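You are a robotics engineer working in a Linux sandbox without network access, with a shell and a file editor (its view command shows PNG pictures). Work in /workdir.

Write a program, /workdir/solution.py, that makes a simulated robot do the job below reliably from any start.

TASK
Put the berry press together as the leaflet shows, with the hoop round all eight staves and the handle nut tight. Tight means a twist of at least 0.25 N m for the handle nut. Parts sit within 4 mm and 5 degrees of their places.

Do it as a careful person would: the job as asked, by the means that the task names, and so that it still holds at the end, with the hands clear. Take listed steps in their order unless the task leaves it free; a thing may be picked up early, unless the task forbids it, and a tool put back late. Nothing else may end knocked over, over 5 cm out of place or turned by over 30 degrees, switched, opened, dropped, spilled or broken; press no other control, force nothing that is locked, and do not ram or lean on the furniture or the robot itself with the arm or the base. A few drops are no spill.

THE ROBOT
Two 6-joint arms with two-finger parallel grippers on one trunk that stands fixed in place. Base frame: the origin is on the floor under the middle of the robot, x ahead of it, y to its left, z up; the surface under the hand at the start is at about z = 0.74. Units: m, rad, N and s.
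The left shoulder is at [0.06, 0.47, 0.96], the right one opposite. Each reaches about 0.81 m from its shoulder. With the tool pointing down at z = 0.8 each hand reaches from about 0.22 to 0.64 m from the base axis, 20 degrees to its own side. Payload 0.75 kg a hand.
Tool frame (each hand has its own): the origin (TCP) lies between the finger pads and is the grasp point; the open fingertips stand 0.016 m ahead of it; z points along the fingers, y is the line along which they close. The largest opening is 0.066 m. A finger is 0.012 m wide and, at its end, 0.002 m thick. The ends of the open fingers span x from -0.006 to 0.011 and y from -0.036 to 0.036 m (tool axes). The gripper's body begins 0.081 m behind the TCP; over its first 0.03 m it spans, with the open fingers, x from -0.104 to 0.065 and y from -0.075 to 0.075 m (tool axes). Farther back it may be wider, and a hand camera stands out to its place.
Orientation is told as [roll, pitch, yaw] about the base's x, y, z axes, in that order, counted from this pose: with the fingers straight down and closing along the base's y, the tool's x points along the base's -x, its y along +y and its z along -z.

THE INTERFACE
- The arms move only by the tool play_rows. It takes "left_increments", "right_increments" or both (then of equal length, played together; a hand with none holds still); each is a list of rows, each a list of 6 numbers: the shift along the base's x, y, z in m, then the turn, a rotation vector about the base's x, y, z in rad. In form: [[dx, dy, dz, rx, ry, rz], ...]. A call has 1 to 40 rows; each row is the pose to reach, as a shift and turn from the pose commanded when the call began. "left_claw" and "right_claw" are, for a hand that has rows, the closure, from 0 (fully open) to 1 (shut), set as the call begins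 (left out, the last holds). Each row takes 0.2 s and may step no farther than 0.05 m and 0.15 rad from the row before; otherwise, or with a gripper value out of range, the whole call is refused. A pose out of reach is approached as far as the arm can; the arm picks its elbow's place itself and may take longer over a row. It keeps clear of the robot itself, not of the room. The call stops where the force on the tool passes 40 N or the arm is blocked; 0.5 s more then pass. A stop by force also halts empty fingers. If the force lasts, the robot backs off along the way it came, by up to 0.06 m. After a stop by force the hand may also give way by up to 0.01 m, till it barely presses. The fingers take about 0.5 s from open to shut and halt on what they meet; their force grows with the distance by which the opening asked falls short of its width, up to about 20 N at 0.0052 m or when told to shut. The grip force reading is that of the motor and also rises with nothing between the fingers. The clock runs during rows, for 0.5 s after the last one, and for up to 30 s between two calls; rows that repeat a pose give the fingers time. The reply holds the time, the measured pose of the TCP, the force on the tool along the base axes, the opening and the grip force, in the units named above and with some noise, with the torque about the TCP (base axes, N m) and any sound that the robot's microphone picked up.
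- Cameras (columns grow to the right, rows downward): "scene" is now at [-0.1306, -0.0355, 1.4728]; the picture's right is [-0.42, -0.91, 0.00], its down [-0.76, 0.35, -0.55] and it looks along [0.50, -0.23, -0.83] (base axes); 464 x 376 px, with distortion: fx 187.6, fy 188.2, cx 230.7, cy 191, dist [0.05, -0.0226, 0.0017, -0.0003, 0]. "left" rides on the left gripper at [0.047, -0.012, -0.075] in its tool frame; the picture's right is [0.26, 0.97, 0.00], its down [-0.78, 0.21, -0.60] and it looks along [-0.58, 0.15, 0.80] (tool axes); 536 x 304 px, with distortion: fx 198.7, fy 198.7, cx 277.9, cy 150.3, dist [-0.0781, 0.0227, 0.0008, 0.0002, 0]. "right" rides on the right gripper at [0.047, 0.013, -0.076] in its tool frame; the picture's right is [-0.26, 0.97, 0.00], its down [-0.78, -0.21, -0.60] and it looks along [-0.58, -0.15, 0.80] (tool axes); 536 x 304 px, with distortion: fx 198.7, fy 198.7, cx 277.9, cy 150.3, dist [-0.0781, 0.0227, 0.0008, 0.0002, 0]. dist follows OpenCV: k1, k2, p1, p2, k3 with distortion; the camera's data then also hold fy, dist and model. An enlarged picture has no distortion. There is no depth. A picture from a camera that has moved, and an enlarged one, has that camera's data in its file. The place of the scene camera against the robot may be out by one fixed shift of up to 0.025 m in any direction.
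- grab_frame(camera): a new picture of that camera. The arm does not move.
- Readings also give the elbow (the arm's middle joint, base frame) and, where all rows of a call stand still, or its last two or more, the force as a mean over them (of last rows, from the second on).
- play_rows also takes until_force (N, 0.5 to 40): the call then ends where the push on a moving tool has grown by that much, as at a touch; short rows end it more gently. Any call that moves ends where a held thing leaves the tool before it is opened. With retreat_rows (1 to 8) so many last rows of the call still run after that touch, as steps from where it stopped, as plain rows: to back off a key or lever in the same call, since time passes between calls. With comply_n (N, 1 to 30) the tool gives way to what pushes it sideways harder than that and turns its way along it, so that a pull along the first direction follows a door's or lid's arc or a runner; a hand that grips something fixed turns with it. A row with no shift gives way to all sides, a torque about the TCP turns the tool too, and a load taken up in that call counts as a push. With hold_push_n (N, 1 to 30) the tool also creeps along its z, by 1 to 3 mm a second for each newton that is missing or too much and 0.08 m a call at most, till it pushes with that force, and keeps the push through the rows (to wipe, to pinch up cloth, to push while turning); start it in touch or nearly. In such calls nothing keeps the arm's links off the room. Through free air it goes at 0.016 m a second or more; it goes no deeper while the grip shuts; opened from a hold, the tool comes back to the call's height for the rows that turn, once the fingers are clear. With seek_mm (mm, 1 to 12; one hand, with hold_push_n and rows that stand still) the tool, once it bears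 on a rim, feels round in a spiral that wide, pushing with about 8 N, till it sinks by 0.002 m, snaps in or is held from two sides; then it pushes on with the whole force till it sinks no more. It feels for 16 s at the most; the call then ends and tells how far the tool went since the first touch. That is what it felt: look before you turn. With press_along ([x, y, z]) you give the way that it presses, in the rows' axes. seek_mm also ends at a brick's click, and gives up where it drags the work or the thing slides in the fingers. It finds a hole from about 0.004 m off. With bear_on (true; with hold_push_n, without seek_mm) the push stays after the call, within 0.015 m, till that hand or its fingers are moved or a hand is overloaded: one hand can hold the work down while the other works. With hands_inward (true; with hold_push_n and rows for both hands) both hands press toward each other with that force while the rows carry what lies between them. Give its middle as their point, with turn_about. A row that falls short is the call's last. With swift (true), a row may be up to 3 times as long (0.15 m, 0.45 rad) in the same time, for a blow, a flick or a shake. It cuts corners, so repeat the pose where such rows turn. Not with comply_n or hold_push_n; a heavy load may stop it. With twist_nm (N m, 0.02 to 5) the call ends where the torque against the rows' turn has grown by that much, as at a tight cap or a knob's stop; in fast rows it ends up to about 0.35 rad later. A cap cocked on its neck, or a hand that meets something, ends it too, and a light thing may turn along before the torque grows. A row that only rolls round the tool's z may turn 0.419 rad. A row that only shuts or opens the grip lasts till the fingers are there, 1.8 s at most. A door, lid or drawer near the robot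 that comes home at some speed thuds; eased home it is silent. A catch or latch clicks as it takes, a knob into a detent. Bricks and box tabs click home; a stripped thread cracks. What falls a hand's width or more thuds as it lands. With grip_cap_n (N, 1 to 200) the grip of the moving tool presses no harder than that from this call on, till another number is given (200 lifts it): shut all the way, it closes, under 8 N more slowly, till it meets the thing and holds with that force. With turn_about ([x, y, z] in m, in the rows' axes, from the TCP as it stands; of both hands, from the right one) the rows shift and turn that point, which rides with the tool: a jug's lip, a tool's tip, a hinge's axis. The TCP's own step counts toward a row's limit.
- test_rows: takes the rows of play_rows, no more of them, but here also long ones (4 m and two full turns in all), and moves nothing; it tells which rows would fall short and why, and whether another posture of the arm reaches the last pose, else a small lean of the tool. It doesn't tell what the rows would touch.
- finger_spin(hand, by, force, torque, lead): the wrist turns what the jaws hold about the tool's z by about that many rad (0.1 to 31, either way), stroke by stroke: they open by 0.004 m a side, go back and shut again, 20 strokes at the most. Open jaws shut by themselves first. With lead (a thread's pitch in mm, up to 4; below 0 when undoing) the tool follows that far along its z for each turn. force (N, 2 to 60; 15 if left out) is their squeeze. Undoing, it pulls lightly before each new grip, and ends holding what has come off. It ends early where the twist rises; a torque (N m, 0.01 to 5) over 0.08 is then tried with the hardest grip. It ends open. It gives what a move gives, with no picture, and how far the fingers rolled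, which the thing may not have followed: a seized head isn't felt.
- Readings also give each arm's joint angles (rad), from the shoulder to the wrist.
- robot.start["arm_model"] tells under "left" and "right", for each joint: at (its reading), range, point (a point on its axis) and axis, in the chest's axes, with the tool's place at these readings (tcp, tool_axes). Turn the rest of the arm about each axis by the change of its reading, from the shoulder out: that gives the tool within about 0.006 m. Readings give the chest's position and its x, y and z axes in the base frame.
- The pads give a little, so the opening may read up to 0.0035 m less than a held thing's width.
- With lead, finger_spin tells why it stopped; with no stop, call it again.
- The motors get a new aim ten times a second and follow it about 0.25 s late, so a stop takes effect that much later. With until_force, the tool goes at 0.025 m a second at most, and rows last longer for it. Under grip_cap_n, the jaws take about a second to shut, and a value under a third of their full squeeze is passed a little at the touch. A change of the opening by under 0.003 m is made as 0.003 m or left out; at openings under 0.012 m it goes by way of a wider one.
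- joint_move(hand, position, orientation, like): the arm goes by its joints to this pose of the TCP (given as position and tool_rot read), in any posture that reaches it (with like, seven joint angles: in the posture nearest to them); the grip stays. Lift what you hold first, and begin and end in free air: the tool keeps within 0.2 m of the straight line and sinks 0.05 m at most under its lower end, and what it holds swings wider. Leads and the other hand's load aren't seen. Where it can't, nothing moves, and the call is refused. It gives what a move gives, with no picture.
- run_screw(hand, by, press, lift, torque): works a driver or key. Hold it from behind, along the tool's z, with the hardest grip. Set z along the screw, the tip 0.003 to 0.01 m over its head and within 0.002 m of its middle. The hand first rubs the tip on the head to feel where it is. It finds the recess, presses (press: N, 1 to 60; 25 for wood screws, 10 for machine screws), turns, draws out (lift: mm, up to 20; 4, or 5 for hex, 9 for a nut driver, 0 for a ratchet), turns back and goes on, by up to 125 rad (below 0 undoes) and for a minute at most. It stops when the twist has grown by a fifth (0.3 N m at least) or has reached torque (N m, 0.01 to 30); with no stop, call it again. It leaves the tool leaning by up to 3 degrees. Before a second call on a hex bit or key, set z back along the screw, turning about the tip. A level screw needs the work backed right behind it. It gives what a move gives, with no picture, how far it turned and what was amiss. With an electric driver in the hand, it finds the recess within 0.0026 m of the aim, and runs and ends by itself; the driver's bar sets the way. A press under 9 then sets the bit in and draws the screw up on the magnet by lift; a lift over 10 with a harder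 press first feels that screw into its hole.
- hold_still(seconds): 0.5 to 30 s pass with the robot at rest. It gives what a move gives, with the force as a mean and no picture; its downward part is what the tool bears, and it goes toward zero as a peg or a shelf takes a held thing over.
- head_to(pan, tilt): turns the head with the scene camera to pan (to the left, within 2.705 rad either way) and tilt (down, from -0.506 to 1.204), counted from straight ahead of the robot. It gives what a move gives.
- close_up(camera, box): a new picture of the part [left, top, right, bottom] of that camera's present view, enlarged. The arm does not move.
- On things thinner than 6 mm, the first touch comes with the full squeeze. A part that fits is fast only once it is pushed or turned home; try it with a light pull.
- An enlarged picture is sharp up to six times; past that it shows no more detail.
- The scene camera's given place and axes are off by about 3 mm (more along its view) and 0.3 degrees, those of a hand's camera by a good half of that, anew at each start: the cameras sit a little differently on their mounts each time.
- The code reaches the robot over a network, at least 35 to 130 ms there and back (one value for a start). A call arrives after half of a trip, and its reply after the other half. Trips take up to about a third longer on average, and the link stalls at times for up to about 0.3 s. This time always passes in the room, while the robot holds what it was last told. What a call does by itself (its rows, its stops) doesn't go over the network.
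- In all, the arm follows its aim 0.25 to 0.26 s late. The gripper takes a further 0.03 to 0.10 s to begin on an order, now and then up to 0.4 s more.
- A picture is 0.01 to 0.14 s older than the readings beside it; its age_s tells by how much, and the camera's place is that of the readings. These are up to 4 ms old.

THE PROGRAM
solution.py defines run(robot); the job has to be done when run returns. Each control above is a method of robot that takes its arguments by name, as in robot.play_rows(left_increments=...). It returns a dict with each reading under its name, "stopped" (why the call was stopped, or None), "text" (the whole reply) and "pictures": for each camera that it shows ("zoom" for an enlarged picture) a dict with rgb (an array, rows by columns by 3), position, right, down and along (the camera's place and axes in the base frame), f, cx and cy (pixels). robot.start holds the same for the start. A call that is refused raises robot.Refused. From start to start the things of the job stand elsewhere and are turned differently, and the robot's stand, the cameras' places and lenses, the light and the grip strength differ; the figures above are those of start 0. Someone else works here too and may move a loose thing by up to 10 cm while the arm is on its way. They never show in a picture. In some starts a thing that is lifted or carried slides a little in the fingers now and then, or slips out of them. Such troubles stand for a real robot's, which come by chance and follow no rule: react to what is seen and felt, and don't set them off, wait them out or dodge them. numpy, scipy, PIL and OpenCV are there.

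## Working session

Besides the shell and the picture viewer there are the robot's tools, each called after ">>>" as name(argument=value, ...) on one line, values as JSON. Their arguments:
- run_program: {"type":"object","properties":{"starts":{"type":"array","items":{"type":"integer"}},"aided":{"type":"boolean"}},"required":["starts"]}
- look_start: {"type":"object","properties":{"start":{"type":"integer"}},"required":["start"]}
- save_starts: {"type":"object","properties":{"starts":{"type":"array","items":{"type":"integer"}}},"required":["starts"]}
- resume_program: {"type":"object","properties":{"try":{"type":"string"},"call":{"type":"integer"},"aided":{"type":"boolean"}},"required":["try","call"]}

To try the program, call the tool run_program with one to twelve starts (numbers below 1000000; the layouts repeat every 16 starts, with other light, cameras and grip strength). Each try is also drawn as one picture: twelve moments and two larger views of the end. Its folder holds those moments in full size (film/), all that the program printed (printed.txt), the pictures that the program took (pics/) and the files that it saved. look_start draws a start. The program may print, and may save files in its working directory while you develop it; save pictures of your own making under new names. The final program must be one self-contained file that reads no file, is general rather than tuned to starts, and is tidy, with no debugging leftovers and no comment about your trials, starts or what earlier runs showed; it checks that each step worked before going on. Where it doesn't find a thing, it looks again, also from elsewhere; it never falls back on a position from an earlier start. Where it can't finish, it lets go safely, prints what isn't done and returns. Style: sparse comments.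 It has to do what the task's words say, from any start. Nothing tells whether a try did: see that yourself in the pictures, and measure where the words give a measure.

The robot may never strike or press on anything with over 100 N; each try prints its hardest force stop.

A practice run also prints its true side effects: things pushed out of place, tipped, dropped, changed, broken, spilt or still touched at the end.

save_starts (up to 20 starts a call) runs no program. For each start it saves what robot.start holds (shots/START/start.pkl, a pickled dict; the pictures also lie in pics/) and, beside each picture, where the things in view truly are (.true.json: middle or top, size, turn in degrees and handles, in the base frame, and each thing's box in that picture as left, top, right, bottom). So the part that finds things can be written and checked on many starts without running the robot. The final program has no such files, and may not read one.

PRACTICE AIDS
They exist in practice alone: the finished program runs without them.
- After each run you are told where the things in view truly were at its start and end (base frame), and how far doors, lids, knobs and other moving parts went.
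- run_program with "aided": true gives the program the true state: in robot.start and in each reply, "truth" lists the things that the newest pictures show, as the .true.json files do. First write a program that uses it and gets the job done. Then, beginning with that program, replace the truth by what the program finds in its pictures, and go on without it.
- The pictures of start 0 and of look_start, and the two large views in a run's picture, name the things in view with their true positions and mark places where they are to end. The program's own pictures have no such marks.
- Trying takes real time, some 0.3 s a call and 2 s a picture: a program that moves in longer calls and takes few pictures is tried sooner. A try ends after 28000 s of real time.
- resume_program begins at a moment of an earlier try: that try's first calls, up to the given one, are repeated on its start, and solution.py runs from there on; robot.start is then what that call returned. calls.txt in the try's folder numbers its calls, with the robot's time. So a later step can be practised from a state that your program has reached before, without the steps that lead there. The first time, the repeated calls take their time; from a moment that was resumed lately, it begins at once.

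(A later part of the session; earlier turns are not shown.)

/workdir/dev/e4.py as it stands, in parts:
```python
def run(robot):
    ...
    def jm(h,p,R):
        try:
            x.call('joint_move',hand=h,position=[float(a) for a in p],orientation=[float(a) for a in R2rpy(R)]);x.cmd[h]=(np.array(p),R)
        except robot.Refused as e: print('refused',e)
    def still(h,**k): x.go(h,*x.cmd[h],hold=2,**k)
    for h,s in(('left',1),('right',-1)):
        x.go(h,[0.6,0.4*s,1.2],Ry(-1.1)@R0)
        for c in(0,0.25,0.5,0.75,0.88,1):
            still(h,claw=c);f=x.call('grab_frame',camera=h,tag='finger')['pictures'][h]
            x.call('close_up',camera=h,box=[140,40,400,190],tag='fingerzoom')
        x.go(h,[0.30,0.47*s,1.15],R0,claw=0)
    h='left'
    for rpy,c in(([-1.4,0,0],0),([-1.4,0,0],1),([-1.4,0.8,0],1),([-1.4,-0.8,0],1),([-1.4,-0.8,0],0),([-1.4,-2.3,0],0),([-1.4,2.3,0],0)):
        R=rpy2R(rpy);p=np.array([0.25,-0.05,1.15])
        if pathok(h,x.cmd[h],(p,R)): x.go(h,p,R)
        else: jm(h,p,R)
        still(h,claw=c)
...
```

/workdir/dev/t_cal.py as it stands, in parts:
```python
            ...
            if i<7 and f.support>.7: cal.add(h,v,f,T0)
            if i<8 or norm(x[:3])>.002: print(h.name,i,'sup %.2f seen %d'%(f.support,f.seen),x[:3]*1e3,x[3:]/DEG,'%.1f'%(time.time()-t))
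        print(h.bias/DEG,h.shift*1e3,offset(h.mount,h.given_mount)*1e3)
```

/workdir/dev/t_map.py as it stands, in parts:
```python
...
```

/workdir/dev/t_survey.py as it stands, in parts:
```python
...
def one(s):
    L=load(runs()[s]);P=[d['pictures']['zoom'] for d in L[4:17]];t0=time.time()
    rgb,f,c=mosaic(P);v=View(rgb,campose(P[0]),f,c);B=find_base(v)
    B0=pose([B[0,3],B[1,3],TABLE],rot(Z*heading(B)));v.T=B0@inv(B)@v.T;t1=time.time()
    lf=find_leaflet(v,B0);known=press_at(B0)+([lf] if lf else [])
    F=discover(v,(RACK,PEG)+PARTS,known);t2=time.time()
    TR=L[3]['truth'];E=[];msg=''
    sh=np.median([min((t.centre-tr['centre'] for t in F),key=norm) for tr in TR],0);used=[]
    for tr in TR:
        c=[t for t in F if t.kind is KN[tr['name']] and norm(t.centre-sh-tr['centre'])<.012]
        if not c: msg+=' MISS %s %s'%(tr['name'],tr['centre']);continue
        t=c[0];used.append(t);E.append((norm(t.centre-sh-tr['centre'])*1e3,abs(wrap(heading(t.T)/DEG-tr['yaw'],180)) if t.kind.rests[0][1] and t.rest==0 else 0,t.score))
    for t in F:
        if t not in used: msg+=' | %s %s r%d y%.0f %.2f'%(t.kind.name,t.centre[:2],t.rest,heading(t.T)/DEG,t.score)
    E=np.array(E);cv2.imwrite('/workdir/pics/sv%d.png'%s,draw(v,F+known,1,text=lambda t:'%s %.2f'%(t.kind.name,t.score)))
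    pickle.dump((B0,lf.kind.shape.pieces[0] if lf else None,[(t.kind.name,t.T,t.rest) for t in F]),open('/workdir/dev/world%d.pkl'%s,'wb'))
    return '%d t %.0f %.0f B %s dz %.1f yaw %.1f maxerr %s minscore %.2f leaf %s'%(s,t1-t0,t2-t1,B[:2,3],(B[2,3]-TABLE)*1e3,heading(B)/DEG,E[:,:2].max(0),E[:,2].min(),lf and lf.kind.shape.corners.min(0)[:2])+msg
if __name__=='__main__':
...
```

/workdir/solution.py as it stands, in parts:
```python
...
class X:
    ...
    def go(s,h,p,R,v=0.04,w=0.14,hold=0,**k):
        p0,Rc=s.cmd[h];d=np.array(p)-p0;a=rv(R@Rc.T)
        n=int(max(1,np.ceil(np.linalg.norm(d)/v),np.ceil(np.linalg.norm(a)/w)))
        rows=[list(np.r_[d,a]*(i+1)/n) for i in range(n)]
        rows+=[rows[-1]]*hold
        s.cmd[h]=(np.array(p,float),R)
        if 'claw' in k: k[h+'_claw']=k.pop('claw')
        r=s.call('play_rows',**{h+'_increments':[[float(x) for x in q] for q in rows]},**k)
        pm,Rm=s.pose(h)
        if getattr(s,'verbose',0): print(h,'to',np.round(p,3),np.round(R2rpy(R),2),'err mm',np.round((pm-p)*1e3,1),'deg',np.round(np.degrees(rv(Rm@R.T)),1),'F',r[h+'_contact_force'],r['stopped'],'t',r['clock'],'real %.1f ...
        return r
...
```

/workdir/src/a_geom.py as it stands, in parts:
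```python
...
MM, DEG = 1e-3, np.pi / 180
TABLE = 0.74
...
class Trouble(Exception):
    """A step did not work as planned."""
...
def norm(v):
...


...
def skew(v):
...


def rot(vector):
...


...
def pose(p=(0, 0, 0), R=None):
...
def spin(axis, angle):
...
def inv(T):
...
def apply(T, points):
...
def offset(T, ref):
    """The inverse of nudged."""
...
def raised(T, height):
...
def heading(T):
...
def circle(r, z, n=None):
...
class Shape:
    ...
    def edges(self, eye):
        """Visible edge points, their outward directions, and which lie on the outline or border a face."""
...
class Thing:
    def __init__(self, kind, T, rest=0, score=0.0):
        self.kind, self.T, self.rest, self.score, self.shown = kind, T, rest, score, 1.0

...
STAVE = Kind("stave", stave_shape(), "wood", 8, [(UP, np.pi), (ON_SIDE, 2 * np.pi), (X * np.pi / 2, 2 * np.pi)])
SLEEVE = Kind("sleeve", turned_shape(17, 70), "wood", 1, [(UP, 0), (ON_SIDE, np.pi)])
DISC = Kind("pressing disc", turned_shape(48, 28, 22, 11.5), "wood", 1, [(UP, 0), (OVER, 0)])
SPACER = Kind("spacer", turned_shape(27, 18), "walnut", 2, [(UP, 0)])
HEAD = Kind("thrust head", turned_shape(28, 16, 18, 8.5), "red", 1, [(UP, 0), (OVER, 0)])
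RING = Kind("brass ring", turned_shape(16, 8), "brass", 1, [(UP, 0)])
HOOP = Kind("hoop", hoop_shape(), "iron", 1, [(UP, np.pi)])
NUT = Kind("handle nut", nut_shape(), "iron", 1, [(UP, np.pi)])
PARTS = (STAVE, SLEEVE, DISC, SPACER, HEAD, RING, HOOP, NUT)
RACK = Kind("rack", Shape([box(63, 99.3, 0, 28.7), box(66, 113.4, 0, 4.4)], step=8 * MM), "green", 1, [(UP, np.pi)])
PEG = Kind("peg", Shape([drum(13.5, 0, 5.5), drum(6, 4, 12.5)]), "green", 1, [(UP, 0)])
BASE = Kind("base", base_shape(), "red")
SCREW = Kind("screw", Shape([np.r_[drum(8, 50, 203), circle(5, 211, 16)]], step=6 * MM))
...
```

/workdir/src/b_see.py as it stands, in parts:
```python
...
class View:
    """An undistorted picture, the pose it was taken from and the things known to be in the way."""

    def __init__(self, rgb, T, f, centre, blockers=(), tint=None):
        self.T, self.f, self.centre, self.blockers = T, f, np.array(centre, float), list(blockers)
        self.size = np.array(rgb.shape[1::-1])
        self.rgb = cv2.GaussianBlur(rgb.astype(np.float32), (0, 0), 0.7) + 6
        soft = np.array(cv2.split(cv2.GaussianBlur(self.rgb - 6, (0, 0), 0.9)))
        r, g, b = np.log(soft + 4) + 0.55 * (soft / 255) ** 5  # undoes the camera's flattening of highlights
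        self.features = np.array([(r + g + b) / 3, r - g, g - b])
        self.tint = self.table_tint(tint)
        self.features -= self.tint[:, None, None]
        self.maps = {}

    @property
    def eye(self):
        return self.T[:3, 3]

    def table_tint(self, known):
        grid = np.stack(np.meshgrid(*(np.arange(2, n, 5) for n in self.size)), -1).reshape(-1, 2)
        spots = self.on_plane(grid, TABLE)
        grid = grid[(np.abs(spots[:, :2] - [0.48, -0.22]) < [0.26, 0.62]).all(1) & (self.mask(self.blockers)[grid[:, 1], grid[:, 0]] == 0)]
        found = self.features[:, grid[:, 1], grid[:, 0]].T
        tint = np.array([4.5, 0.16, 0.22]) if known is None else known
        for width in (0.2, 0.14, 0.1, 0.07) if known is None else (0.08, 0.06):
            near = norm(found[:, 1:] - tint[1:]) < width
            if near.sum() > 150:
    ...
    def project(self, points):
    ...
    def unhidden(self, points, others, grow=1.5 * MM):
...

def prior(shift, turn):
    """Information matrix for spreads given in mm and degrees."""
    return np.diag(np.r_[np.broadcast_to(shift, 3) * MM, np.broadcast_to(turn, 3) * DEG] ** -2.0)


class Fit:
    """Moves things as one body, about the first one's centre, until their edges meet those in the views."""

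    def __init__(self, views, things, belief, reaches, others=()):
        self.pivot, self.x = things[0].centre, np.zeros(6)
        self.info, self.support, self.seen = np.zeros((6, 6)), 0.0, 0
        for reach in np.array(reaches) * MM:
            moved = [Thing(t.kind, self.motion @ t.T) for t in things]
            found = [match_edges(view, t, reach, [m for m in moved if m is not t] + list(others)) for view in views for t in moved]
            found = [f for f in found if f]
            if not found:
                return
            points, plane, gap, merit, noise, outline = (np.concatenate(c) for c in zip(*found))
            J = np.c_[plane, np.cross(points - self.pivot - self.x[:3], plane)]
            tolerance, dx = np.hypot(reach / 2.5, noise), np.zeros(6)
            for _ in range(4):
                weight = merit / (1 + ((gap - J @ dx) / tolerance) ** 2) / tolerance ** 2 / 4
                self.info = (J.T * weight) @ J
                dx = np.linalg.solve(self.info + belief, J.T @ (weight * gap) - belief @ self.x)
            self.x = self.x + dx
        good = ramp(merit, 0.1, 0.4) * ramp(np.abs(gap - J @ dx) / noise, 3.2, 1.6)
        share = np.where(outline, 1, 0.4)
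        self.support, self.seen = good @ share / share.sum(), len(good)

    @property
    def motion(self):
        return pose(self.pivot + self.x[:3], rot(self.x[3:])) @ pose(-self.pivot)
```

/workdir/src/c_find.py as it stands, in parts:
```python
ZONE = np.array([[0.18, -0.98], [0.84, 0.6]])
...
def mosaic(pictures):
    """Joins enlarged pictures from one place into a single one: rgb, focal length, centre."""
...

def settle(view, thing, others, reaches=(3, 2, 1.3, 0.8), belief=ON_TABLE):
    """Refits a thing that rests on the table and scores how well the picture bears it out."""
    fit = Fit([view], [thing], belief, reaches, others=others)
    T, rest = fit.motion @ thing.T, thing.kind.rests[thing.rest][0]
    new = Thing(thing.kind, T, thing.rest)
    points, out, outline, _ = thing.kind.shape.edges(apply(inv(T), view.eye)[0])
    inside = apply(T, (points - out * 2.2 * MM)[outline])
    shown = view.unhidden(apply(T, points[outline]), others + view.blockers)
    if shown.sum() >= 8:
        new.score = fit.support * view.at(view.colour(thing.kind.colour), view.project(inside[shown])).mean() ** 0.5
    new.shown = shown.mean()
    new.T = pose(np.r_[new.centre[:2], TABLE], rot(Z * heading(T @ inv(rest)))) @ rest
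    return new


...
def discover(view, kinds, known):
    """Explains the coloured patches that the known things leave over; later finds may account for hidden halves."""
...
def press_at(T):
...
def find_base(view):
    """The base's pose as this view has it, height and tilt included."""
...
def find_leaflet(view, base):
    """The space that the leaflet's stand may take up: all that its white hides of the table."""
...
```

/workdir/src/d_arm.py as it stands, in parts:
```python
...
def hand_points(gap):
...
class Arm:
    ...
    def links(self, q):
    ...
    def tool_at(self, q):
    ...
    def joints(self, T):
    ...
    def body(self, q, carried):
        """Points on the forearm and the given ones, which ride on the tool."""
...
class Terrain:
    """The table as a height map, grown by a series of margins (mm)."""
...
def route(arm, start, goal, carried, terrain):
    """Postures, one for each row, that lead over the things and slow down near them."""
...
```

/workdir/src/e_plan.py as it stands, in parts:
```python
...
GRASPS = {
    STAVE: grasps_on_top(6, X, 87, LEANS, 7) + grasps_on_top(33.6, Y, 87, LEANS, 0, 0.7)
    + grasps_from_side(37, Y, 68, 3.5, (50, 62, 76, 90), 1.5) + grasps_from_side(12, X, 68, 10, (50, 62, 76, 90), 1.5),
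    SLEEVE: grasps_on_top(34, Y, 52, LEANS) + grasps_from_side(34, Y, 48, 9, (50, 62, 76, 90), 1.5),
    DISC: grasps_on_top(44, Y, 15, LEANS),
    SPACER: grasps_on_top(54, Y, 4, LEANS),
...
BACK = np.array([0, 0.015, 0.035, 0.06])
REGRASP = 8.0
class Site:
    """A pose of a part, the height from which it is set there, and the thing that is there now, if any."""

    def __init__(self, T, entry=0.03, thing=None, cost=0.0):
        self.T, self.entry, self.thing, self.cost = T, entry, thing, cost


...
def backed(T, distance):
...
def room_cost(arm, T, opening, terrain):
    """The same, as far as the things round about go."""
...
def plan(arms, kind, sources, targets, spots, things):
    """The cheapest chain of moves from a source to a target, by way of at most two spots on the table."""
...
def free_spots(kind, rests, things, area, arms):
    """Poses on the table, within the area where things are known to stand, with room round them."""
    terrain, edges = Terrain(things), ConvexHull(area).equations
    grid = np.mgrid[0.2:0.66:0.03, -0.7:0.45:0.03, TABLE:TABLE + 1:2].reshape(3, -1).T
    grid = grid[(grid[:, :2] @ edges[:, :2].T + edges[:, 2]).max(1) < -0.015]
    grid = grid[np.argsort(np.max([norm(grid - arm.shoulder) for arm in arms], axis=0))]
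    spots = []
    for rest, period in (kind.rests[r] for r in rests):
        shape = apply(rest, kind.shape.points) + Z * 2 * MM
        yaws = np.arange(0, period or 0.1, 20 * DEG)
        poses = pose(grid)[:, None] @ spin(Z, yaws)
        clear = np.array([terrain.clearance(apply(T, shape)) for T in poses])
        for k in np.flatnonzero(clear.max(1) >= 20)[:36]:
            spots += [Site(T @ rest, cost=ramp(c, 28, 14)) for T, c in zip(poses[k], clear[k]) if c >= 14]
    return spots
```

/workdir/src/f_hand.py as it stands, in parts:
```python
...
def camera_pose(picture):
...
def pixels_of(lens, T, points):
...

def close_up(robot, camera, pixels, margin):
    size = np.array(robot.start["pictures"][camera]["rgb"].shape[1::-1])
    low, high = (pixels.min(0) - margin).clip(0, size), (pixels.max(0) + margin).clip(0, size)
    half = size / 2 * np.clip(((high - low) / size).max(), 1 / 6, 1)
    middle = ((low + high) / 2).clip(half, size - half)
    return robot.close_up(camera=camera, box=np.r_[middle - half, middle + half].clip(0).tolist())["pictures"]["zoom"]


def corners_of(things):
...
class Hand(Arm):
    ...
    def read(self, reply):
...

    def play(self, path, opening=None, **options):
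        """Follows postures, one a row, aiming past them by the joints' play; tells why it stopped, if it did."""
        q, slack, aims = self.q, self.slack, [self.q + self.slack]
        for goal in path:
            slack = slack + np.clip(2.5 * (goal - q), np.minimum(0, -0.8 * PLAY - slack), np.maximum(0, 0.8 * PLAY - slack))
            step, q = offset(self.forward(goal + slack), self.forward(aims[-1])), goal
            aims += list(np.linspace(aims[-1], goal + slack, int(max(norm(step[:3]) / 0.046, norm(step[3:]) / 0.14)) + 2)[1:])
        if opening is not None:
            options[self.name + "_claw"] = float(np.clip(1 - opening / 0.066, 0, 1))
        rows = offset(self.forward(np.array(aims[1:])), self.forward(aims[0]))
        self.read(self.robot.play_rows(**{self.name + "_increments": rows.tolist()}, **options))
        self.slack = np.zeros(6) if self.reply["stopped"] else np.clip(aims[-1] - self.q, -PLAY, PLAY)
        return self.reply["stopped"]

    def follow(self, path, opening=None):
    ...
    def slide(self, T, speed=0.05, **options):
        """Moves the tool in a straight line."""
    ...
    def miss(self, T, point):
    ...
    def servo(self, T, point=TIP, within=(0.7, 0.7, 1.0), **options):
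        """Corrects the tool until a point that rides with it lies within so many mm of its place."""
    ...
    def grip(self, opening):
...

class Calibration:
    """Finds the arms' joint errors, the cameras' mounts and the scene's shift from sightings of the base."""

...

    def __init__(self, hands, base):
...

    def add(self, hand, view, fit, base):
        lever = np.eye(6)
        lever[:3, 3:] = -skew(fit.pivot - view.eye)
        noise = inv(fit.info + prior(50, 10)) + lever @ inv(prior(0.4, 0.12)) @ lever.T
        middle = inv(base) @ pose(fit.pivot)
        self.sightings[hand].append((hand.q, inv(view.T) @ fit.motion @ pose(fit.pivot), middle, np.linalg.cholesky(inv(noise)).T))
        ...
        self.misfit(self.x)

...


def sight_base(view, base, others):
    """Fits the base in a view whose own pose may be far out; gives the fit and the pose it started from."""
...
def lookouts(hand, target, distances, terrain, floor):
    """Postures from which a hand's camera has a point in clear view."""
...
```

```bash
cd /workdir && python3 - <<'E'
s=open('src/f_hand.py').read()
a=s.index('class Calibration')
s=s[:a]+'''class Head:
    """The scene camera, turned to the table."""

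    def __init__(self, robot):
        robot.head_to(pan=-0.2, tilt=0.92)
        self.robot, self.lens = robot, robot.grab_frame(camera="scene")["pictures"]["scene"]
        self.correction, self.tint = np.eye(4), None

    def overview(self, blockers):
        grid = np.mgrid[ZONE[0, 0]:ZONE[1, 0]:20j, ZONE[0, 1]:ZONE[1, 1]:40j, TABLE:TABLE + 0.06:2j].reshape(3, -1).T
        pixels = pixels_of(self.lens, camera_pose(self.lens), grid)
        tile = np.array(self.lens["rgb"].shape[1::-1]) / 5.9
        cells, counts = np.unique((pixels - pixels.min(0)) // tile, axis=0, return_counts=True)
        boxes = [pixels] + [pixels.min(0) + tile * [cell, cell + 1] for cell in cells[counts > 12]]
        pictures = [close_up(self.robot, "scene", corners, 4) for corners in boxes]
        rgb, f, centre = mosaic(pictures)
        view = View(rgb, self.correction @ camera_pose(pictures[0]), f, centre, blockers)
        self.tint = view.tint
        return view

    def look(self, points, blockers, margin=6):
        picture = close_up(self.robot, "scene", pixels_of(self.lens, self.correction @ camera_pose(self.lens), points), margin)
        return View(picture["rgb"], self.correction @ camera_pose(picture), picture["f"], (picture["cx"], picture["cy"]), blockers, self.tint)


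'''+s[a:]
s=s.replace('''    def play(self, path''','''    @property
    def limbs(self):
        return self.fingers + [Thing(GRIPPER, self.tool), Thing(FOREARM, pose(self.shift) @ self.links(self.q + self.bias)[0])]

    def play(self, path''')
s=s.replace('''        noise = inv(fit.info + prior(50, 10)) + lever @ inv(prior(0.4, 0.12)) @ lever.T
''','''        noise = inv(fit.info + prior(50, 10)) + inv(prior(0.4, 0.12, view.T, fit.pivot))
''').replace('''        lever = np.eye(6)
        lever[:3, 3:] = -skew(fit.pivot - view.eye)
''','')
open('src/f_hand.py','w').write(s)

s=open('src/b_see.py').read()
a=s.index('def prior');b=s.index('class Fit')
s=s[:a]+'''def prior(shift, turn, frame=np.eye(4), pivot=np.zeros(3)):
    """Information on a motion about a pivot, from spreads (mm, degrees) in a frame's axes."""
    A = np.kron(np.eye(2), frame[:3, :3].T)
    A[:3, 3:] = A[:3, :3] @ skew(pivot - frame[:3, 3])
    return A.T @ np.diag(np.r_[np.broadcast_to(shift, 3) * MM, np.broadcast_to(turn, 3) * DEG] ** -2.0) @ A


'''+s[b:]
open('src/b_see.py','w').write(s)

s=open('src/a_geom.py').read()
s=s.replace("self.kind, self.T, self.rest, self.score, self.shown = kind, T, rest, score, 1.0","self.kind, self.T, self.rest = kind, T, rest\n        self.score, self.shown, self.rise = score, 1.0, 0.0")
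open('src/a_geom.py','w').write(s)

s=open('src/c_find.py').read()
s=s.replace('''    new.T = pose(np.r_[new.centre[:2], TABLE], rot(Z * heading(T @ inv(rest)))) @ rest
    return new
''','''    flat = laid(thing.kind, T, thing.rest)
    new.T, new.rise = flat.T, (new.centre - flat.centre)[2]
    return new
''').replace("    T, rest = fit.motion @ thing.T, thing.kind.rests[thing.rest][0]\n","    T = fit.motion @ thing.T\n")
s=s.replace('''def settle(''','''def laid(kind, T, rest):
    """The thing resting on the table that comes nearest to a pose."""
    R = T[:3, :3] @ kind.rests[rest][0][:3, :3].T
    middle = apply(T, kind.shape.centre)[0]
    return Thing(kind, pose(np.r_[middle[:2], TABLE], rot(Z * np.arctan2(R[1, 0] - R[0, 1], R[0, 0] + R[1, 1]))) @ kind.rests[rest][0], rest)


def settle(''')
open('src/c_find.py','w').write(s)

s=open('src/e_plan.py').read()
s=s.replace('''    """A pose of a part, the height from which it is set there, and the thing that is there now, if any."""

    def __init__(self, T, entry=0.03, thing=None, cost=0.0):
        self.T, self.entry, self.thing, self.cost = T, entry, thing, cost
''','''    """A pose of a part: on the table in one of its ways of resting, or on the press, where it slides in from a mouth."""

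    def __init__(self, T, rest=None, thing=None, mouth=0.0, entry=0.03, cost=0.0):
        self.T, self.rest, self.thing, self.mouth, self.entry, self.cost = T, rest, thing, mouth, entry, cost
''')
s=s.replace('''    for rest, period in (kind.rests[r] for r in rests):
''','''    for index in rests:
        rest, period = kind.rests[index]
''').replace("Site(T @ rest, cost=","Site(T @ rest, index, cost=")
open('src/e_plan.py','w').write(s)
E
cat > src/g_job.py <<'E'


# ---------------------------------------------------------------- the job

FLOOR, POCKET_TOP, SHOULDER, SCREW_TOP = 40, 57.8, 83.5, 211
STACK = [(SLEEVE, 70), (DISC, 28), (SPACER, 18), (SPACER, 18), (HEAD, 16), (RING, 8)]


def leaflet_steps(base):
    """The leaflet's steps, each a kind and its seats."""

    def seat(z, mouth, top, yaw=0, out=0):
        return Site(base @ spin(Z, yaw * DEG) @ pose(np.array([out, 0, z]) * MM), mouth=(mouth - z) * MM, entry=(top + 20 - z) * MM)

    levels = FLOOR + np.cumsum([0] + [height for _, height in STACK])
    stack = [(kind, [seat(z, SCREW_TOP, SCREW_TOP)]) for (kind, _), z in zip(STACK, levels)]
    staves = [(STAVE, [seat(FLOOR, POCKET_TOP, POCKET_TOP, yaw, 58) for yaw in yaws]) for yaws in ((90, 45, 0, 315), (135, 180, 225, 270))]
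    hoop = (HOOP, [seat(FLOOR + SHOULDER, FLOOR + 100, SCREW_TOP, 90)])
    return stack[:1] + staves + [hoop] + stack[1:] + [(NUT, [seat(levels[-1], SCREW_TOP, SCREW_TOP)])]


class Job:
    def __init__(self, robot):
        self.robot, self.head = robot, Head(robot)
        self.hands = [Hand(robot, name) for name in ("left", "right")]
        self.press, self.fixed, self.loose, self.placed = [], [], [], []
        self.area = np.zeros((0, 2))

    @property
    def things(self):
        return self.press + self.fixed + self.placed + self.loose

    @property
    def limbs(self):
        return [limb for hand in self.hands for limb in hand.limbs]

    # ------------------------------------------------------------ moving

    def travel(self, hand, goal, opening=None):
        for other in self.hands:
            if other is not hand:
                self.park(other)
        self.drive(hand, goal, opening)

    def drive(self, hand, goal, opening=None):
        carried = hand_points(max(hand.gap, opening or 0))
        if hand.held:
            carried = np.vstack([carried, apply(hand.held.T, hand.held.kind.shape.points[::2])])
        hand.follow(route(hand, hand.q, goal, carried, Terrain(self.things)), opening)

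    def park(self, hand):
        if np.abs(hand.q - hand.park).max() > 0.1:
            self.drive(hand, hand.park)

    # ------------------------------------------------------------ looking

    def get_bearings(self):
        """Finds the base, the leaflet and the parts, then has each hand look at the base from all round."""
        for hand in self.hands:
            self.park(hand)
        for _ in range(3):
            view = self.head.overview(self.limbs)
            seen = find_base(view)
            if seen is not None:
                break
        else:
            raise Trouble("the press's base is not to be seen")
        base = pose(np.r_[seen[:2, 3], TABLE], rot(Z * heading(seen)))
        self.head.correction = base @ inv(seen)
        view.T = self.head.correction @ view.T
        self.press = press_at(base)
        self.fixed = [thing for thing in [find_leaflet(view, base)] if thing]
        self.note(discover(view, (RACK, PEG) + PARTS, self.things))
        self.calibration = Calibration(self.hands, base)
        for hand in self.hands:
            self.calibrate(hand)
        self.press = press_at(self.calibration.base)

    def calibrate(self, hand):
        base = self.press[0]
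        options = lookouts(hand, base.centre + Z * 0.03, (0.22, 0.45), Terrain(self.things), TABLE + 0.2)
        visited, good = [hand.q], 0
        while good < 7:
            if len(visited) > 14 or not len(options):
                raise Trouble(f"the {hand.name} hand cannot make out the base")
            apart = norm((options[:, None] - np.array(visited)) * [2, 2, 1.5, 1.2, 1.2, 0.7]).min(1)
            visited.append(options[(apart * np.exp(-0.08 * norm(options - hand.q))).argmax()])
            self.travel(hand, visited[-1])
            hand.grip(0.066)
            view = hand.look(corners_of(self.press), 20 if good else 60)
            fit, start = sight_base(view, base.T, self.loose if good > 2 else [])
            if fit and fit.support > 0.68 and fit.seen > 200:
                self.calibration.add(hand, view, fit, start)
                good += 1

    def note(self, found):
        self.fixed += [t for t in found if t.kind not in PARTS]
        self.loose += [t for t in found if t.kind in PARTS]
        self.area = np.vstack([self.area, corners_of(self.loose + self.press)[:, :2]])

    def refit(self, view, thing, reaches):
        """Updates a loose thing from a view that bears it out; gives what the view shows."""
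        seen = settle(view, thing, [t for t in self.things if t is not thing], reaches, prior([6, 6, 2], [0.5, 0.5, 10]))
        if seen.score > 0.55 and seen.shown > 0.3:
            thing.T, thing.rise = seen.T, seen.rise
        return seen

    def survey(self):
        for hand in self.hands:
            self.park(hand)
        view = self.head.overview(self.limbs)
        for thing in list(self.loose):
            seen = self.refit(view, thing, (3, 2, 1.3, 0.8))
            if seen.score < 0.55 and seen.shown > 0.4:
                self.loose.remove(thing)
        self.note(discover(view, PARTS, self.things))

    def check_load(self, hand):
        """Sees how the part lies in the fingers; tells how far it has moved there."""
        if hand.gap < hand.grasp.width - 4.5 * MM:
            hand.held = None
            raise Trouble("the part slipped out of the fingers")
        load, pads = hand.load, hand.tool @ pose(TIP / 2)
        view = hand.look(corners_of([load]), 18)
        load, tries = hand.load, []
        for turn in (0, 12, -12, 25, -25):
            T = pads @ spin(Y, turn * DEG) @ inv(pads) @ load.T
            for reaches, turns in (((5, 3, 2), [2, 8, 3]), ((2, 1.3, 0.8), [1.5, 4, 2])):
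                fit = Fit([view], [Thing(load.kind, T)], prior([4, 1.2, 4], turns, pads, apply(T, load.kind.shape.centre)[0]), reaches)
                T = fit.motion @ T
            tries.append((fit.support, T))
            if fit.support > 0.7:
                break
        support, T = max(tries, key=lambda t: t[0])
        if support < 0.45:
            raise Trouble("the part does not lie in the fingers as it should")
        hand.held = Thing(load.kind, inv(hand.tool) @ T)
        return norm(corners_of([load]) - corners_of([hand.load])).max()

    # ------------------------------------------------------------ picking and placing

    def pick(self, move):
        hand, grasp, thing = move.arm, move.grasp, move.source.thing
        on_part = inv(thing.T) @ move.source.T @ move.turn_in @ grasp.T
        self.travel(hand, hand.joints(backed(thing.T @ on_part, BACK[-1])), grasp.wide)
        hand.servo(backed(thing.T @ on_part, BACK[-1]), within=(3, 3, 3))
        view = hand.look(np.vstack([corners_of([thing]), thing.centre + circle(0.07, 0, 8)]))
        if self.refit(view, thing, (7, 5, 3, 2, 1.3, 0.8)).score < 0.55:
            self.loose.remove(thing)
            raise Trouble(f"the {thing.kind.name} is not where it was")
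        for other in self.loose:
            if other is not thing and norm(other.centre - thing.centre) < 0.15:
                self.refit(view, other, (4, 2.5, 1.5, 1))
        terrain = Terrain([t for t in self.things if t is not thing])
        if not np.isfinite(room_cost(hand, thing.T @ on_part, grasp.wide, terrain)):
            raise Trouble(f"there is no room for the fingers at the {thing.kind.name}")
        near = backed(raised(thing.T, thing.rise) @ on_part, 0.025)
        hand.slide(near)
        hand.servo(near, within=(1.5, 1.5, 3))
        if self.refit(hand.look(corners_of([thing])), thing, (3, 2, 1.3, 0.8)).score < 0.3:
            raise Trouble(f"the {thing.kind.name} has been moved")
        T = raised(thing.T, thing.rise)
        hand.slide(T @ on_part, 0.025, until_force=8)
        hand.servo(T @ on_part, until_force=8)
        if norm(hand.miss(T @ on_part, TIP)) > 3.5 * MM:
            raise Trouble(f"the fingers met something at the {thing.kind.name}")
        hand.grip(0)
        self.loose.remove(thing)
        if not -4.5 * MM < hand.gap - grasp.width < 3 * MM:
            raise Trouble(f"the fingers missed the {thing.kind.name}")
        hand.held, hand.grasp = Thing(thing.kind, inv(hand.tool) @ T), grasp
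        hand.slide(raised(hand.tool, move.source.entry))
        self.check_load(hand)

    def lower(self, hand, aim, beyond, force=5):
        """Lowers the load until it bears on something; tells how far above its aim it is."""
        foot = hand.held.T[:3, 3]
        for push in (force, force + 4):
            hand.slide(raised(aim, -beyond), 0.025, until_force=push)
            if hand.miss(aim, foot)[2] < 2 * MM:
                break
        return hand.miss(aim, foot)[2]

    def let_go(self, hand):
        thing, hand.held = hand.load, None
        hand.grip(hand.grasp.loose)
        hand.slide(backed(hand.tool, BACK[-1]))
        return thing

    def put_down(self, hand, site, turn):
        self.travel(hand, hand.joints(raised(site.T @ turn @ inv(hand.held.T), site.entry)))
        self.check_load(hand)
        aim = site.T @ turn @ inv(hand.held.T)
        hand.slide(raised(aim, 0.009))
        hand.servo(raised(aim, 0.008), hand.held.T[:3, 3], (2, 2, 2))
        if self.lower(hand, aim, 0.009, 4) > 6 * MM:
            raise Trouble("something is in the way on the table")
        thing = self.let_go(hand)
        self.loose.append(laid(thing.kind, thing.T, site.rest))

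    def sight_press(self, hand):
        """The correction that takes the press to where this hand sees it."""
        view = hand.look(corners_of(self.press[:1]))
        others = self.placed + self.loose + ([hand.load] if hand.held else [])
        fit = Fit([view], self.press, prior(1.2, 0.3, view.T, self.press[0].centre), (3, 2, 1.3, 0.8), others=others)
        return fit.motion if fit.support > 0.5 and fit.seen > 40 else np.eye(4)

    def insert(self, hand, site, turn):
        seat = site.T @ turn
        self.travel(hand, hand.joints(raised(seat @ inv(hand.held.T), site.entry)))
        self.check_load(hand)
        for attempt in range(4):
            hand.slide(raised(seat @ inv(hand.held.T), site.mouth + 0.009))
            local = self.sight_press(hand)
            self.check_load(hand)
            aim, foot = local @ seat @ inv(hand.held.T), hand.held.T[:3, 3]
            hand.servo(raised(aim, site.mouth + 0.004), foot, (0.7, 0.7, 2))
            left = self.lower(hand, aim, 0.004)
            if left < 2.5 * MM:
                break
        else:
            raise Trouble(f"the {hand.held.kind.name} does not go in")
        thing = self.let_go(hand)
        self.placed.append(Thing(thing.kind, seat))

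    def choose(self, kind, seats):
        sources = [Site(t.T, t.rest, t) for t in self.loose if t.kind is kind]
        if not sources:
            raise Trouble(f"no {kind.name} is to be seen")
        cost, move = plan(self.hands, kind, sources, seats, [], self.things)
        if cost > REGRASP + 3:
            spots = free_spots(kind, {0} | {s.rest for s in sources}, self.things, self.area, self.hands)
            cost, move = plan(self.hands, kind, sources, seats, spots, self.things)
        if move is None:
            raise Trouble(f"no {kind.name} is within reach")
        return move

    def fit_part(self, kind, seats):
        while True:
            move = self.choose(kind, seats)
            self.pick(move)
            if move.target in seats:
                self.insert(move.arm, move.target, move.turn_out)
                return seats.remove(move.target)
            self.put_down(move.arm, move.target, move.turn_out)
E
cat > dev/zdev.py <<'E'


# ================================================================ DEV LAYER
import pickle, time, traceback, base64, zlib, io
np.set_printoptions(precision=1, suppress=True, linewidth=200)
LOG = open("log.txt", "w", buffering=1)
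NCALL = [0]; CLOCK = [0.0]; T0 = time.time(); VIEWS = []; TRUTH = [None]
def say(*a): print("%6.1f #%d" % (CLOCK[0], NCALL[0]), *a, file=LOG)
class Tap:
    def __init__(s, robot): s._r = robot; s.start = robot.start; s.Refused = robot.Refused; TRUTH[0] = robot.start.get("truth")
    def __getattr__(s, name):
        f = getattr(s._r, name)
        def call(**k):
            NCALL[0] += 1
            r = f(**k); CLOCK[0] = r.get("clock", CLOCK[0])
            if r.get("truth"): TRUTH[0] = r["truth"]
            extra = [l for l in r.get("text", "").split("\n") if l and not l.startswith(("left_", "right_", "chest", "head", "clock", "left joints", "right joints", "stops so far"))]
            if name not in ("close_up", "grab_frame") and extra: say("   !", name, " / ".join(extra)[:260])
            return r
        return call
def draw(view, things, k=1):
    im = cv2.resize(np.clip(view.rgb - 6, 0, 255).astype(np.uint8)[..., ::-1], None, fx=k, fy=k, interpolation=cv2.INTER_CUBIC)
    for t in things:
        P, o, ol, _ = t.kind.shape.edges(apply(inv(t.T), view.eye)[0]); P = apply(t.T, P)
        v = view.unhidden(P, [x for x in things if x is not t] + view.blockers)
        for u, l in zip((view.project(P[v]) + .5) * k - .5, ol[v]): cv2.circle(im, tuple(int(a) for a in np.round(u * 16)), 12, (0, 255, 0) if l else (255, 120, 0), -1, shift=4)
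    return im
def shot(tag, view, things):
    im = draw(view, things); cv2.putText(im, "%d %s" % (NCALL[0], tag), (4, 14), 0, .5, (0, 255, 255), 1)
    cv2.imwrite("v%04d_%s.jpg" % (NCALL[0], tag.split()[0]), im, [1, 88])
def wrap_method(cls, name):
    def deco(g):
        f = getattr(cls, name); setattr(cls, name, lambda *a, **k: g(f, *a, **k))
    return deco
def tilt(T): return np.degrees(np.arccos(min(1, -T[2, 2])))
LASTVIEW = [None]; LASTFIT = [None]
@wrap_method(Hand, "look")
def _(f, s, *a, **k):
    v = LASTVIEW[0] = f(s, *a, **k); VIEWS.append(dict(call=NCALL[0], hand=s.name, T=v.T, f=v.f, centre=v.centre, tool=s.tool, gap=s.gap, tint=s.tint, held=s.held and (s.held.kind.name, s.held.T), things=[(t.kind.name, t.T, t.rest) for t in JOB[0].things if t.kind.name != "leaflet"]))
    return v
@wrap_method(Fit, "__init__")
def _(f, s, *a, **k): f(s, *a, **k); LASTFIT[0] = s
@wrap_method(Hand, "play")
def _(f, s, path, opening=None, **k):
    r = f(s, path, opening, **k); e = offset(s.tool @ pose(TIP), s.tool_at(path[-1]) @ pose(TIP))
    say("     play", s.name[0], len(path), k or "", "err", e[:3] / MM, e[3:] / DEG, "dq", (s.q - path[-1]) * 1e3, "F", np.array(s.reply[s.name + "_contact_force"]), "gap %.1f" % (s.gap / MM), "STOP" if r else "")
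    return r
@wrap_method(Calibration, "add")
def _(f, s, hand, view, fit, base):
    x = offset(fit.motion @ base, s.surveyed); f(s, hand, view, fit, base)
    say("  cal", hand.name, "sup %.2f" % fit.support, x[:3] / MM, x[3:] / DEG, "bias", hand.bias / DEG, "shift", hand.shift / MM, "mount", offset(hand.mount, hand.given_mount)[:3] / MM)
@wrap_method(Job, "refit")
def _(f, s, view, thing, reaches):
    T = thing.T; r = f(s, view, thing, reaches); x = offset(r.T, T)
    if r.shown > .05: say("  refit", thing.kind.name, thing.centre / MM, "score %.2f shown %.2f" % (r.score, r.shown), x[:2] / MM, "rise %.1f yaw %.1f" % (r.rise / MM, x[5] / DEG))
    if thing is TARGET[0]: shot("refit %.2f" % r.score, view, [Thing(r.kind, raised(r.T, r.rise))])
    return r
@wrap_method(Job, "check_load")
def _(f, s, hand):
    T = hand.held.T
    try: return f(s, hand)
    finally:
        if hand.held:
            x = offset(hand.held.T, T); shot("load %.2f" % LASTFIT[0].support, LASTVIEW[0], [hand.load])
            say("  load sup %.2f seen %d" % (LASTFIT[0].support, LASTFIT[0].seen), x[:3] / MM, x[3:] / DEG, truth_of(hand.load))
@wrap_method(Job, "sight_press")
def _(f, s, hand):
    M = f(s, hand); fit = LASTFIT[0]; say("  press sup %.2f seen %d" % (fit.support, fit.seen), fit.x[:3] / MM, fit.x[3:] / DEG)
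    shot("press %.2f" % fit.support, LASTVIEW[0], [Thing(t.kind, M @ t.T) for t in s.press + s.placed] + ([hand.load] if hand.held else [])); return M
@wrap_method(Job, "lower")
def _(f, s, hand, aim, *a, **k):
    r = f(s, hand, aim, *a, **k); say("  lower", hand.miss(aim, hand.held.T[:3, 3]) / MM); return r
TARGET = [None]; JOB = [None]; SHIFT = [None]
def truth_of(thing):
    if not TRUTH[0]: return ""
    c = [np.array(t["centre"]) for t in TRUTH[0] if "centre" in t]
    if SHIFT[0] is None: SHIFT[0] = np.median([min((t.centre - x for t in JOB[0].loose), key=norm) for x in c], 0)
    return "truth %s" % (min((thing.centre - SHIFT[0] - x for x in c), key=norm) / MM)
@wrap_method(Job, "pick")
def _(f, s, m):
    TARGET[0] = m.source.thing
    say("PICK", m.source.thing.kind.name, m.arm.name, "at", m.source.thing.centre / MM, "rest", m.source.thing.rest, "w %.0f tilt %.0f>%.0f" % (m.grasp.width / MM, tilt(m.source.T @ m.turn_in @ m.grasp.T), tilt(m.target.T @ m.turn_out @ m.grasp.T)), "to", m.target.T[:3, 3] / MM, "real %.0f" % (time.time() - T0))
    return f(s, m)
@wrap_method(Job, "note")
def _(f, s, found):
    f(s, found)
    for t in found: say("  found", t.kind.name, t.centre / MM, "rest", t.rest, "score %.2f" % t.score)
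@wrap_method(Head, "overview")
def _(f, s, *a):
    v = f(s, *a); cv2.imwrite("v%04d_overview.jpg" % NCALL[0], np.clip(v.rgb - 6, 0, 255).astype(np.uint8)[..., ::-1]); return v
@wrap_method(Job, "__init__")
def _(f, s, robot): JOB[0] = s; f(s, robot)
@wrap_method(Job, "get_bearings")
def _(f, s): f(s); truth_of(s.press[0]); say("BASE", s.press[0].T[:3, 3] / MM, heading(s.press[0].T) / DEG, "true shift", SHIFT[0] is not None and SHIFT[0] / MM); checkpoint("bearings")
NAMED = {k.name: k for k in PARTS + (RACK, PEG, BASE, SCREW)}
NAMED.update({"g%s%d" % (k.name, i): g for k, gs in GRASPS.items() for i, g in enumerate(gs)})
class Pk(pickle.Pickler):
    def persistent_id(s, o):
        if isinstance(o, Tap): return "robot"
        if isinstance(o, Kind) and o.name in NAMED: return o.name
        if isinstance(o, np.ndarray) and o.ndim == 3 and o.dtype == np.uint8: return "img%d,%d" % o.shape[:2]
        if isinstance(o, type) and o.__name__ in globals() and o.__module__ == __name__: return "cls" + o.__name__
def checkpoint(tag):
    with open("ck%04d.pkl" % NCALL[0], "wb") as f: Pk(f).dump((JOB[0], NCALL[0], SHIFT[0]))
    say("CHECKPOINT", tag)
def restore(robot, data):
    class Un(pickle.Unpickler):
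        def persistent_load(s, k):
            if k == "robot": return robot
            if k.startswith("img"): return np.zeros((*map(int, k[3:].split(",")), 3), np.uint8)
            return globals()[k[3:]] if k.startswith("cls") else NAMED[k]
    JOB[0], NCALL[0], SHIFT[0] = Un(io.BytesIO(zlib.decompress(base64.b64decode(data)))).load()
    robot.start = dict(robot.start, pictures={"scene": JOB[0].head.lens, **{h.name: h.lens for h in JOB[0].hands}})
    return JOB[0]
def guarded(body):
    def run(robot):
        try: body(Tap(robot))
        except Exception as e: say(traceback.format_exc()); print("EXC", repr(e)[:200])
        say("END real %.0f" % (time.time() - T0)); pickle.dump(VIEWS, open("views.pkl", "wb"))
    return run
E
cat > dev/build.sh <<'E'
#!/bin/bash
# build.sh [main.py [checkpoint.pkl]] : dev build of solution.py; no arguments = clean build
cd /workdir
if [ $# -eq 0 ]; then cat src/[a-z]_*.py > solution.py; exit; fi
cat src/[a-z]_*.py dev/zdev.py > solution.py
if [ -n "$2" ]; then python3 -c "import sys,zlib,base64;print('STATE=%r'%base64.b64encode(zlib.compress(open('$2','rb').read())))" >> solution.py; else echo "STATE=None" >> solution.py; fi
cat dev/$1 >> solution.py
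python3 -m py_compile solution.py
E
chmod +x dev/build.sh
cat > dev/m1.py <<'E'
@guarded
def run(robot):
    job = Job(robot); job.get_bearings()
    steps = leaflet_steps(job.press[0].T)
    for kind, seats in steps[:2]:
        for k in range(min(2, len(seats))):
            job.fit_part(kind, seats); checkpoint(kind.name)
    for h in job.hands: job.park(h)
    v = job.head.look(corners_of(job.press), job.limbs); shot("end", v, job.press + job.placed)
E
dev/build.sh m1.py; python3 -c "
import json;print(json.load(open('shots/7/pics/000_scene.true.json'))[:1] if 0 else open('shots/7/pics/000_scene.true.json').read()[:500])"
```

```text
{"time_s": 0.0, "things": [{"name": "screw sleeve", "centre": [0.295, 0.046, 0.775], "size": [0.034, 0.034, 0.07], "yaw": -158.0, "tilt": 0, "foot_top_z": [0.74, 0.81], "box": [167, 213, 181, 231]}, {"name": "oak pressing disc", "centre": [0.373, -0.412, 0.754], "size": [0.096, 0.096, 0.028], "yaw": 80.0, "tilt": 0, "foot_top_z": [0.74, 0.768], "box": [276, 172, 300, 192]}, {"name": "spacer block", "centre": [0.299, -0.108, 0.749], "size": [0.054, 0.054, 0.018], "yaw": 102.0, "tilt": 0, "foot_to
```

>>> run_program(starts=[7,14], aided=true)

```text
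start 7: the program ran to its end; ended at 190 s after 108 calls; force stops 0; side effects: none; picture: runs/010_start7/film.png
truly, at the start (base frame, m): screw sleeve middle [0.295, 0.046, 0.775], turned -158.0 degrees; oak pressing disc middle [0.373, -0.412, 0.754], turned 80.0 degrees; spacer block middle [0.299, -0.108, 0.749], turned 102.0 degrees; spacer block middle [0.284, 0.226, 0.749], turned 148.0 degrees; thrust head middle [0.354, -0.534, 0.748], turned -87.0 degrees; brass ring middle [0.308, -0.598, 0.744], turned -97.0 degrees; basket stave middle [0.615, -0.086, 0.79], turned -80.0 degrees; basket stave middle [0.329, -0.046, 0.79], turned -68.0 degrees; basket stave middle [0.417, -0.072, 0.79], turned 86.0 degrees; basket stave middle [0.6, 0.195, 0.79], turned -25.0 degrees; basket stave middle [0.298, 0.116, 0.79], turned 134.0 degrees; basket stave middle [0.6, -0.185, 0.79], turned -131.0 degrees; basket stave middle [0.615, -0.271, 0.79], turned 38.0 degrees; basket stave middle [0.482, -0.341, 0.79], turned 173.0 degrees; iron hoop middle [0.532, -0.487, 0.748], turned -97.0 degrees; handle nut middle [0.328, -0.262, 0.752], turned 93.0 degrees
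truly, at the end (base frame, m): screw sleeve middle [0.446, -0.201, 0.811], turned -161.0 degrees; oak pressing disc middle [0.373, -0.412, 0.754], turned 80.0 degrees; spacer block middle [0.299, -0.108, 0.749], turned 102.0 degrees; spacer block middle [0.284, 0.226, 0.749], turned 148.0 degrees; thrust head middle [0.354, -0.534, 0.748], turned -87.0 degrees; brass ring middle [0.308, -0.598, 0.744], turned -97.0 degrees; basket stave middle [0.615, -0.086, 0.79], turned -80.0 degrees; basket stave middle [0.329, -0.046, 0.79], turned -68.0 degrees; basket stave middle [0.417, -0.072, 0.79], turned 86.0 degrees; basket stave middle [0.6, 0.195, 0.79], turned -25.0 degrees; basket stave middle [0.298, 0.116, 0.79], turned 134.0 degrees; basket stave middle [0.6, -0.185, 0.79], turned -131.0 degrees; basket stave middle [0.615, -0.271, 0.79], turned 38.0 degrees; basket stave middle [0.482, -0.341, 0.79], turned 173.0 degrees; iron hoop middle [0.532, -0.487, 0.748], turned -97.0 degrees; handle nut middle [0.328, -0.262, 0.752], turned 93.0 degrees
EXC Trouble('the fingers met something at the stave')

start 14: the program ran to its end; ended at 156 s after 87 calls; force stops 0; side effects: none; picture: runs/010_start14/film.png
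truly, at the start (base frame, m): screw sleeve middle [0.356, 0.203, 0.775], turned 70.0 degrees; oak pressing disc middle [0.277, -0.364, 0.754], turned 86.0 degrees; spacer block middle [0.285, 0.103, 0.749], turned 50.0 degrees; spacer block middle [0.561, 0.009, 0.749], turned -128.0 degrees; thrust head middle [0.302, -0.585, 0.748], turned 135.0 degrees; brass ring middle [0.458, -0.598, 0.744], turned -81.0 degrees; basket stave middle [0.618, -0.181, 0.79], turned 173.0 degrees; basket stave middle [0.601, -0.115, 0.79], turned 89.0 degrees; basket stave middle [0.691, 0.163, 0.79], turned -26.0 degrees; basket stave middle [0.37, 0.297, 0.79], turned -114.0 degrees; basket stave middle [0.435, 0.345, 0.79], turned 3.0 degrees; basket stave middle [0.556, -0.076, 0.79], turned -84.0 degrees; basket stave middle [0.324, -0.024, 0.79], turned -10.0 degrees; basket stave middle [0.531, 0.337, 0.746], turned -117.0 degrees; iron hoop middle [0.433, -0.36, 0.748], turned -93.0 degrees; handle nut middle [0.597, -0.296, 0.752], turned 21.0 degrees
truly, at the end (base frame, m): screw sleeve middle [0.356, 0.203, 0.775], turned 70.0 degrees; oak pressing disc middle [0.277, -0.364, 0.754], turned 86.0 degrees; spacer block middle [0.285, 0.103, 0.749], turned 50.0 degrees; spacer block middle [0.561, 0.009, 0.749], turned -128.0 degrees; thrust head middle [0.302, -0.585, 0.748], turned 135.0 degrees; brass ring middle [0.458, -0.598, 0.744], turned -81.0 degrees; basket stave middle [0.618, -0.181, 0.79], turned 173.0 degrees; basket stave middle [0.601, -0.115, 0.79], turned 89.0 degrees; basket stave middle [0.691, 0.163, 0.79], turned -26.0 degrees; basket stave middle [0.37, 0.297, 0.79], turned -114.0 degrees; basket stave middle [0.435, 0.345, 0.79], turned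 3.0 degrees; basket stave middle [0.556, -0.076, 0.79], turned -84.0 degrees; basket stave middle [0.324, -0.024, 0.79], turned -10.0 degrees; basket stave middle [0.531, 0.337, 0.746], turned -117.0 degrees; iron hoop middle [0.433, -0.36, 0.748], turned -93.0 degrees; handle nut middle [0.597, -0.296, 0.752], turned 21.0 degrees
EXC Trouble('the fingers met something at the sleeve')
```

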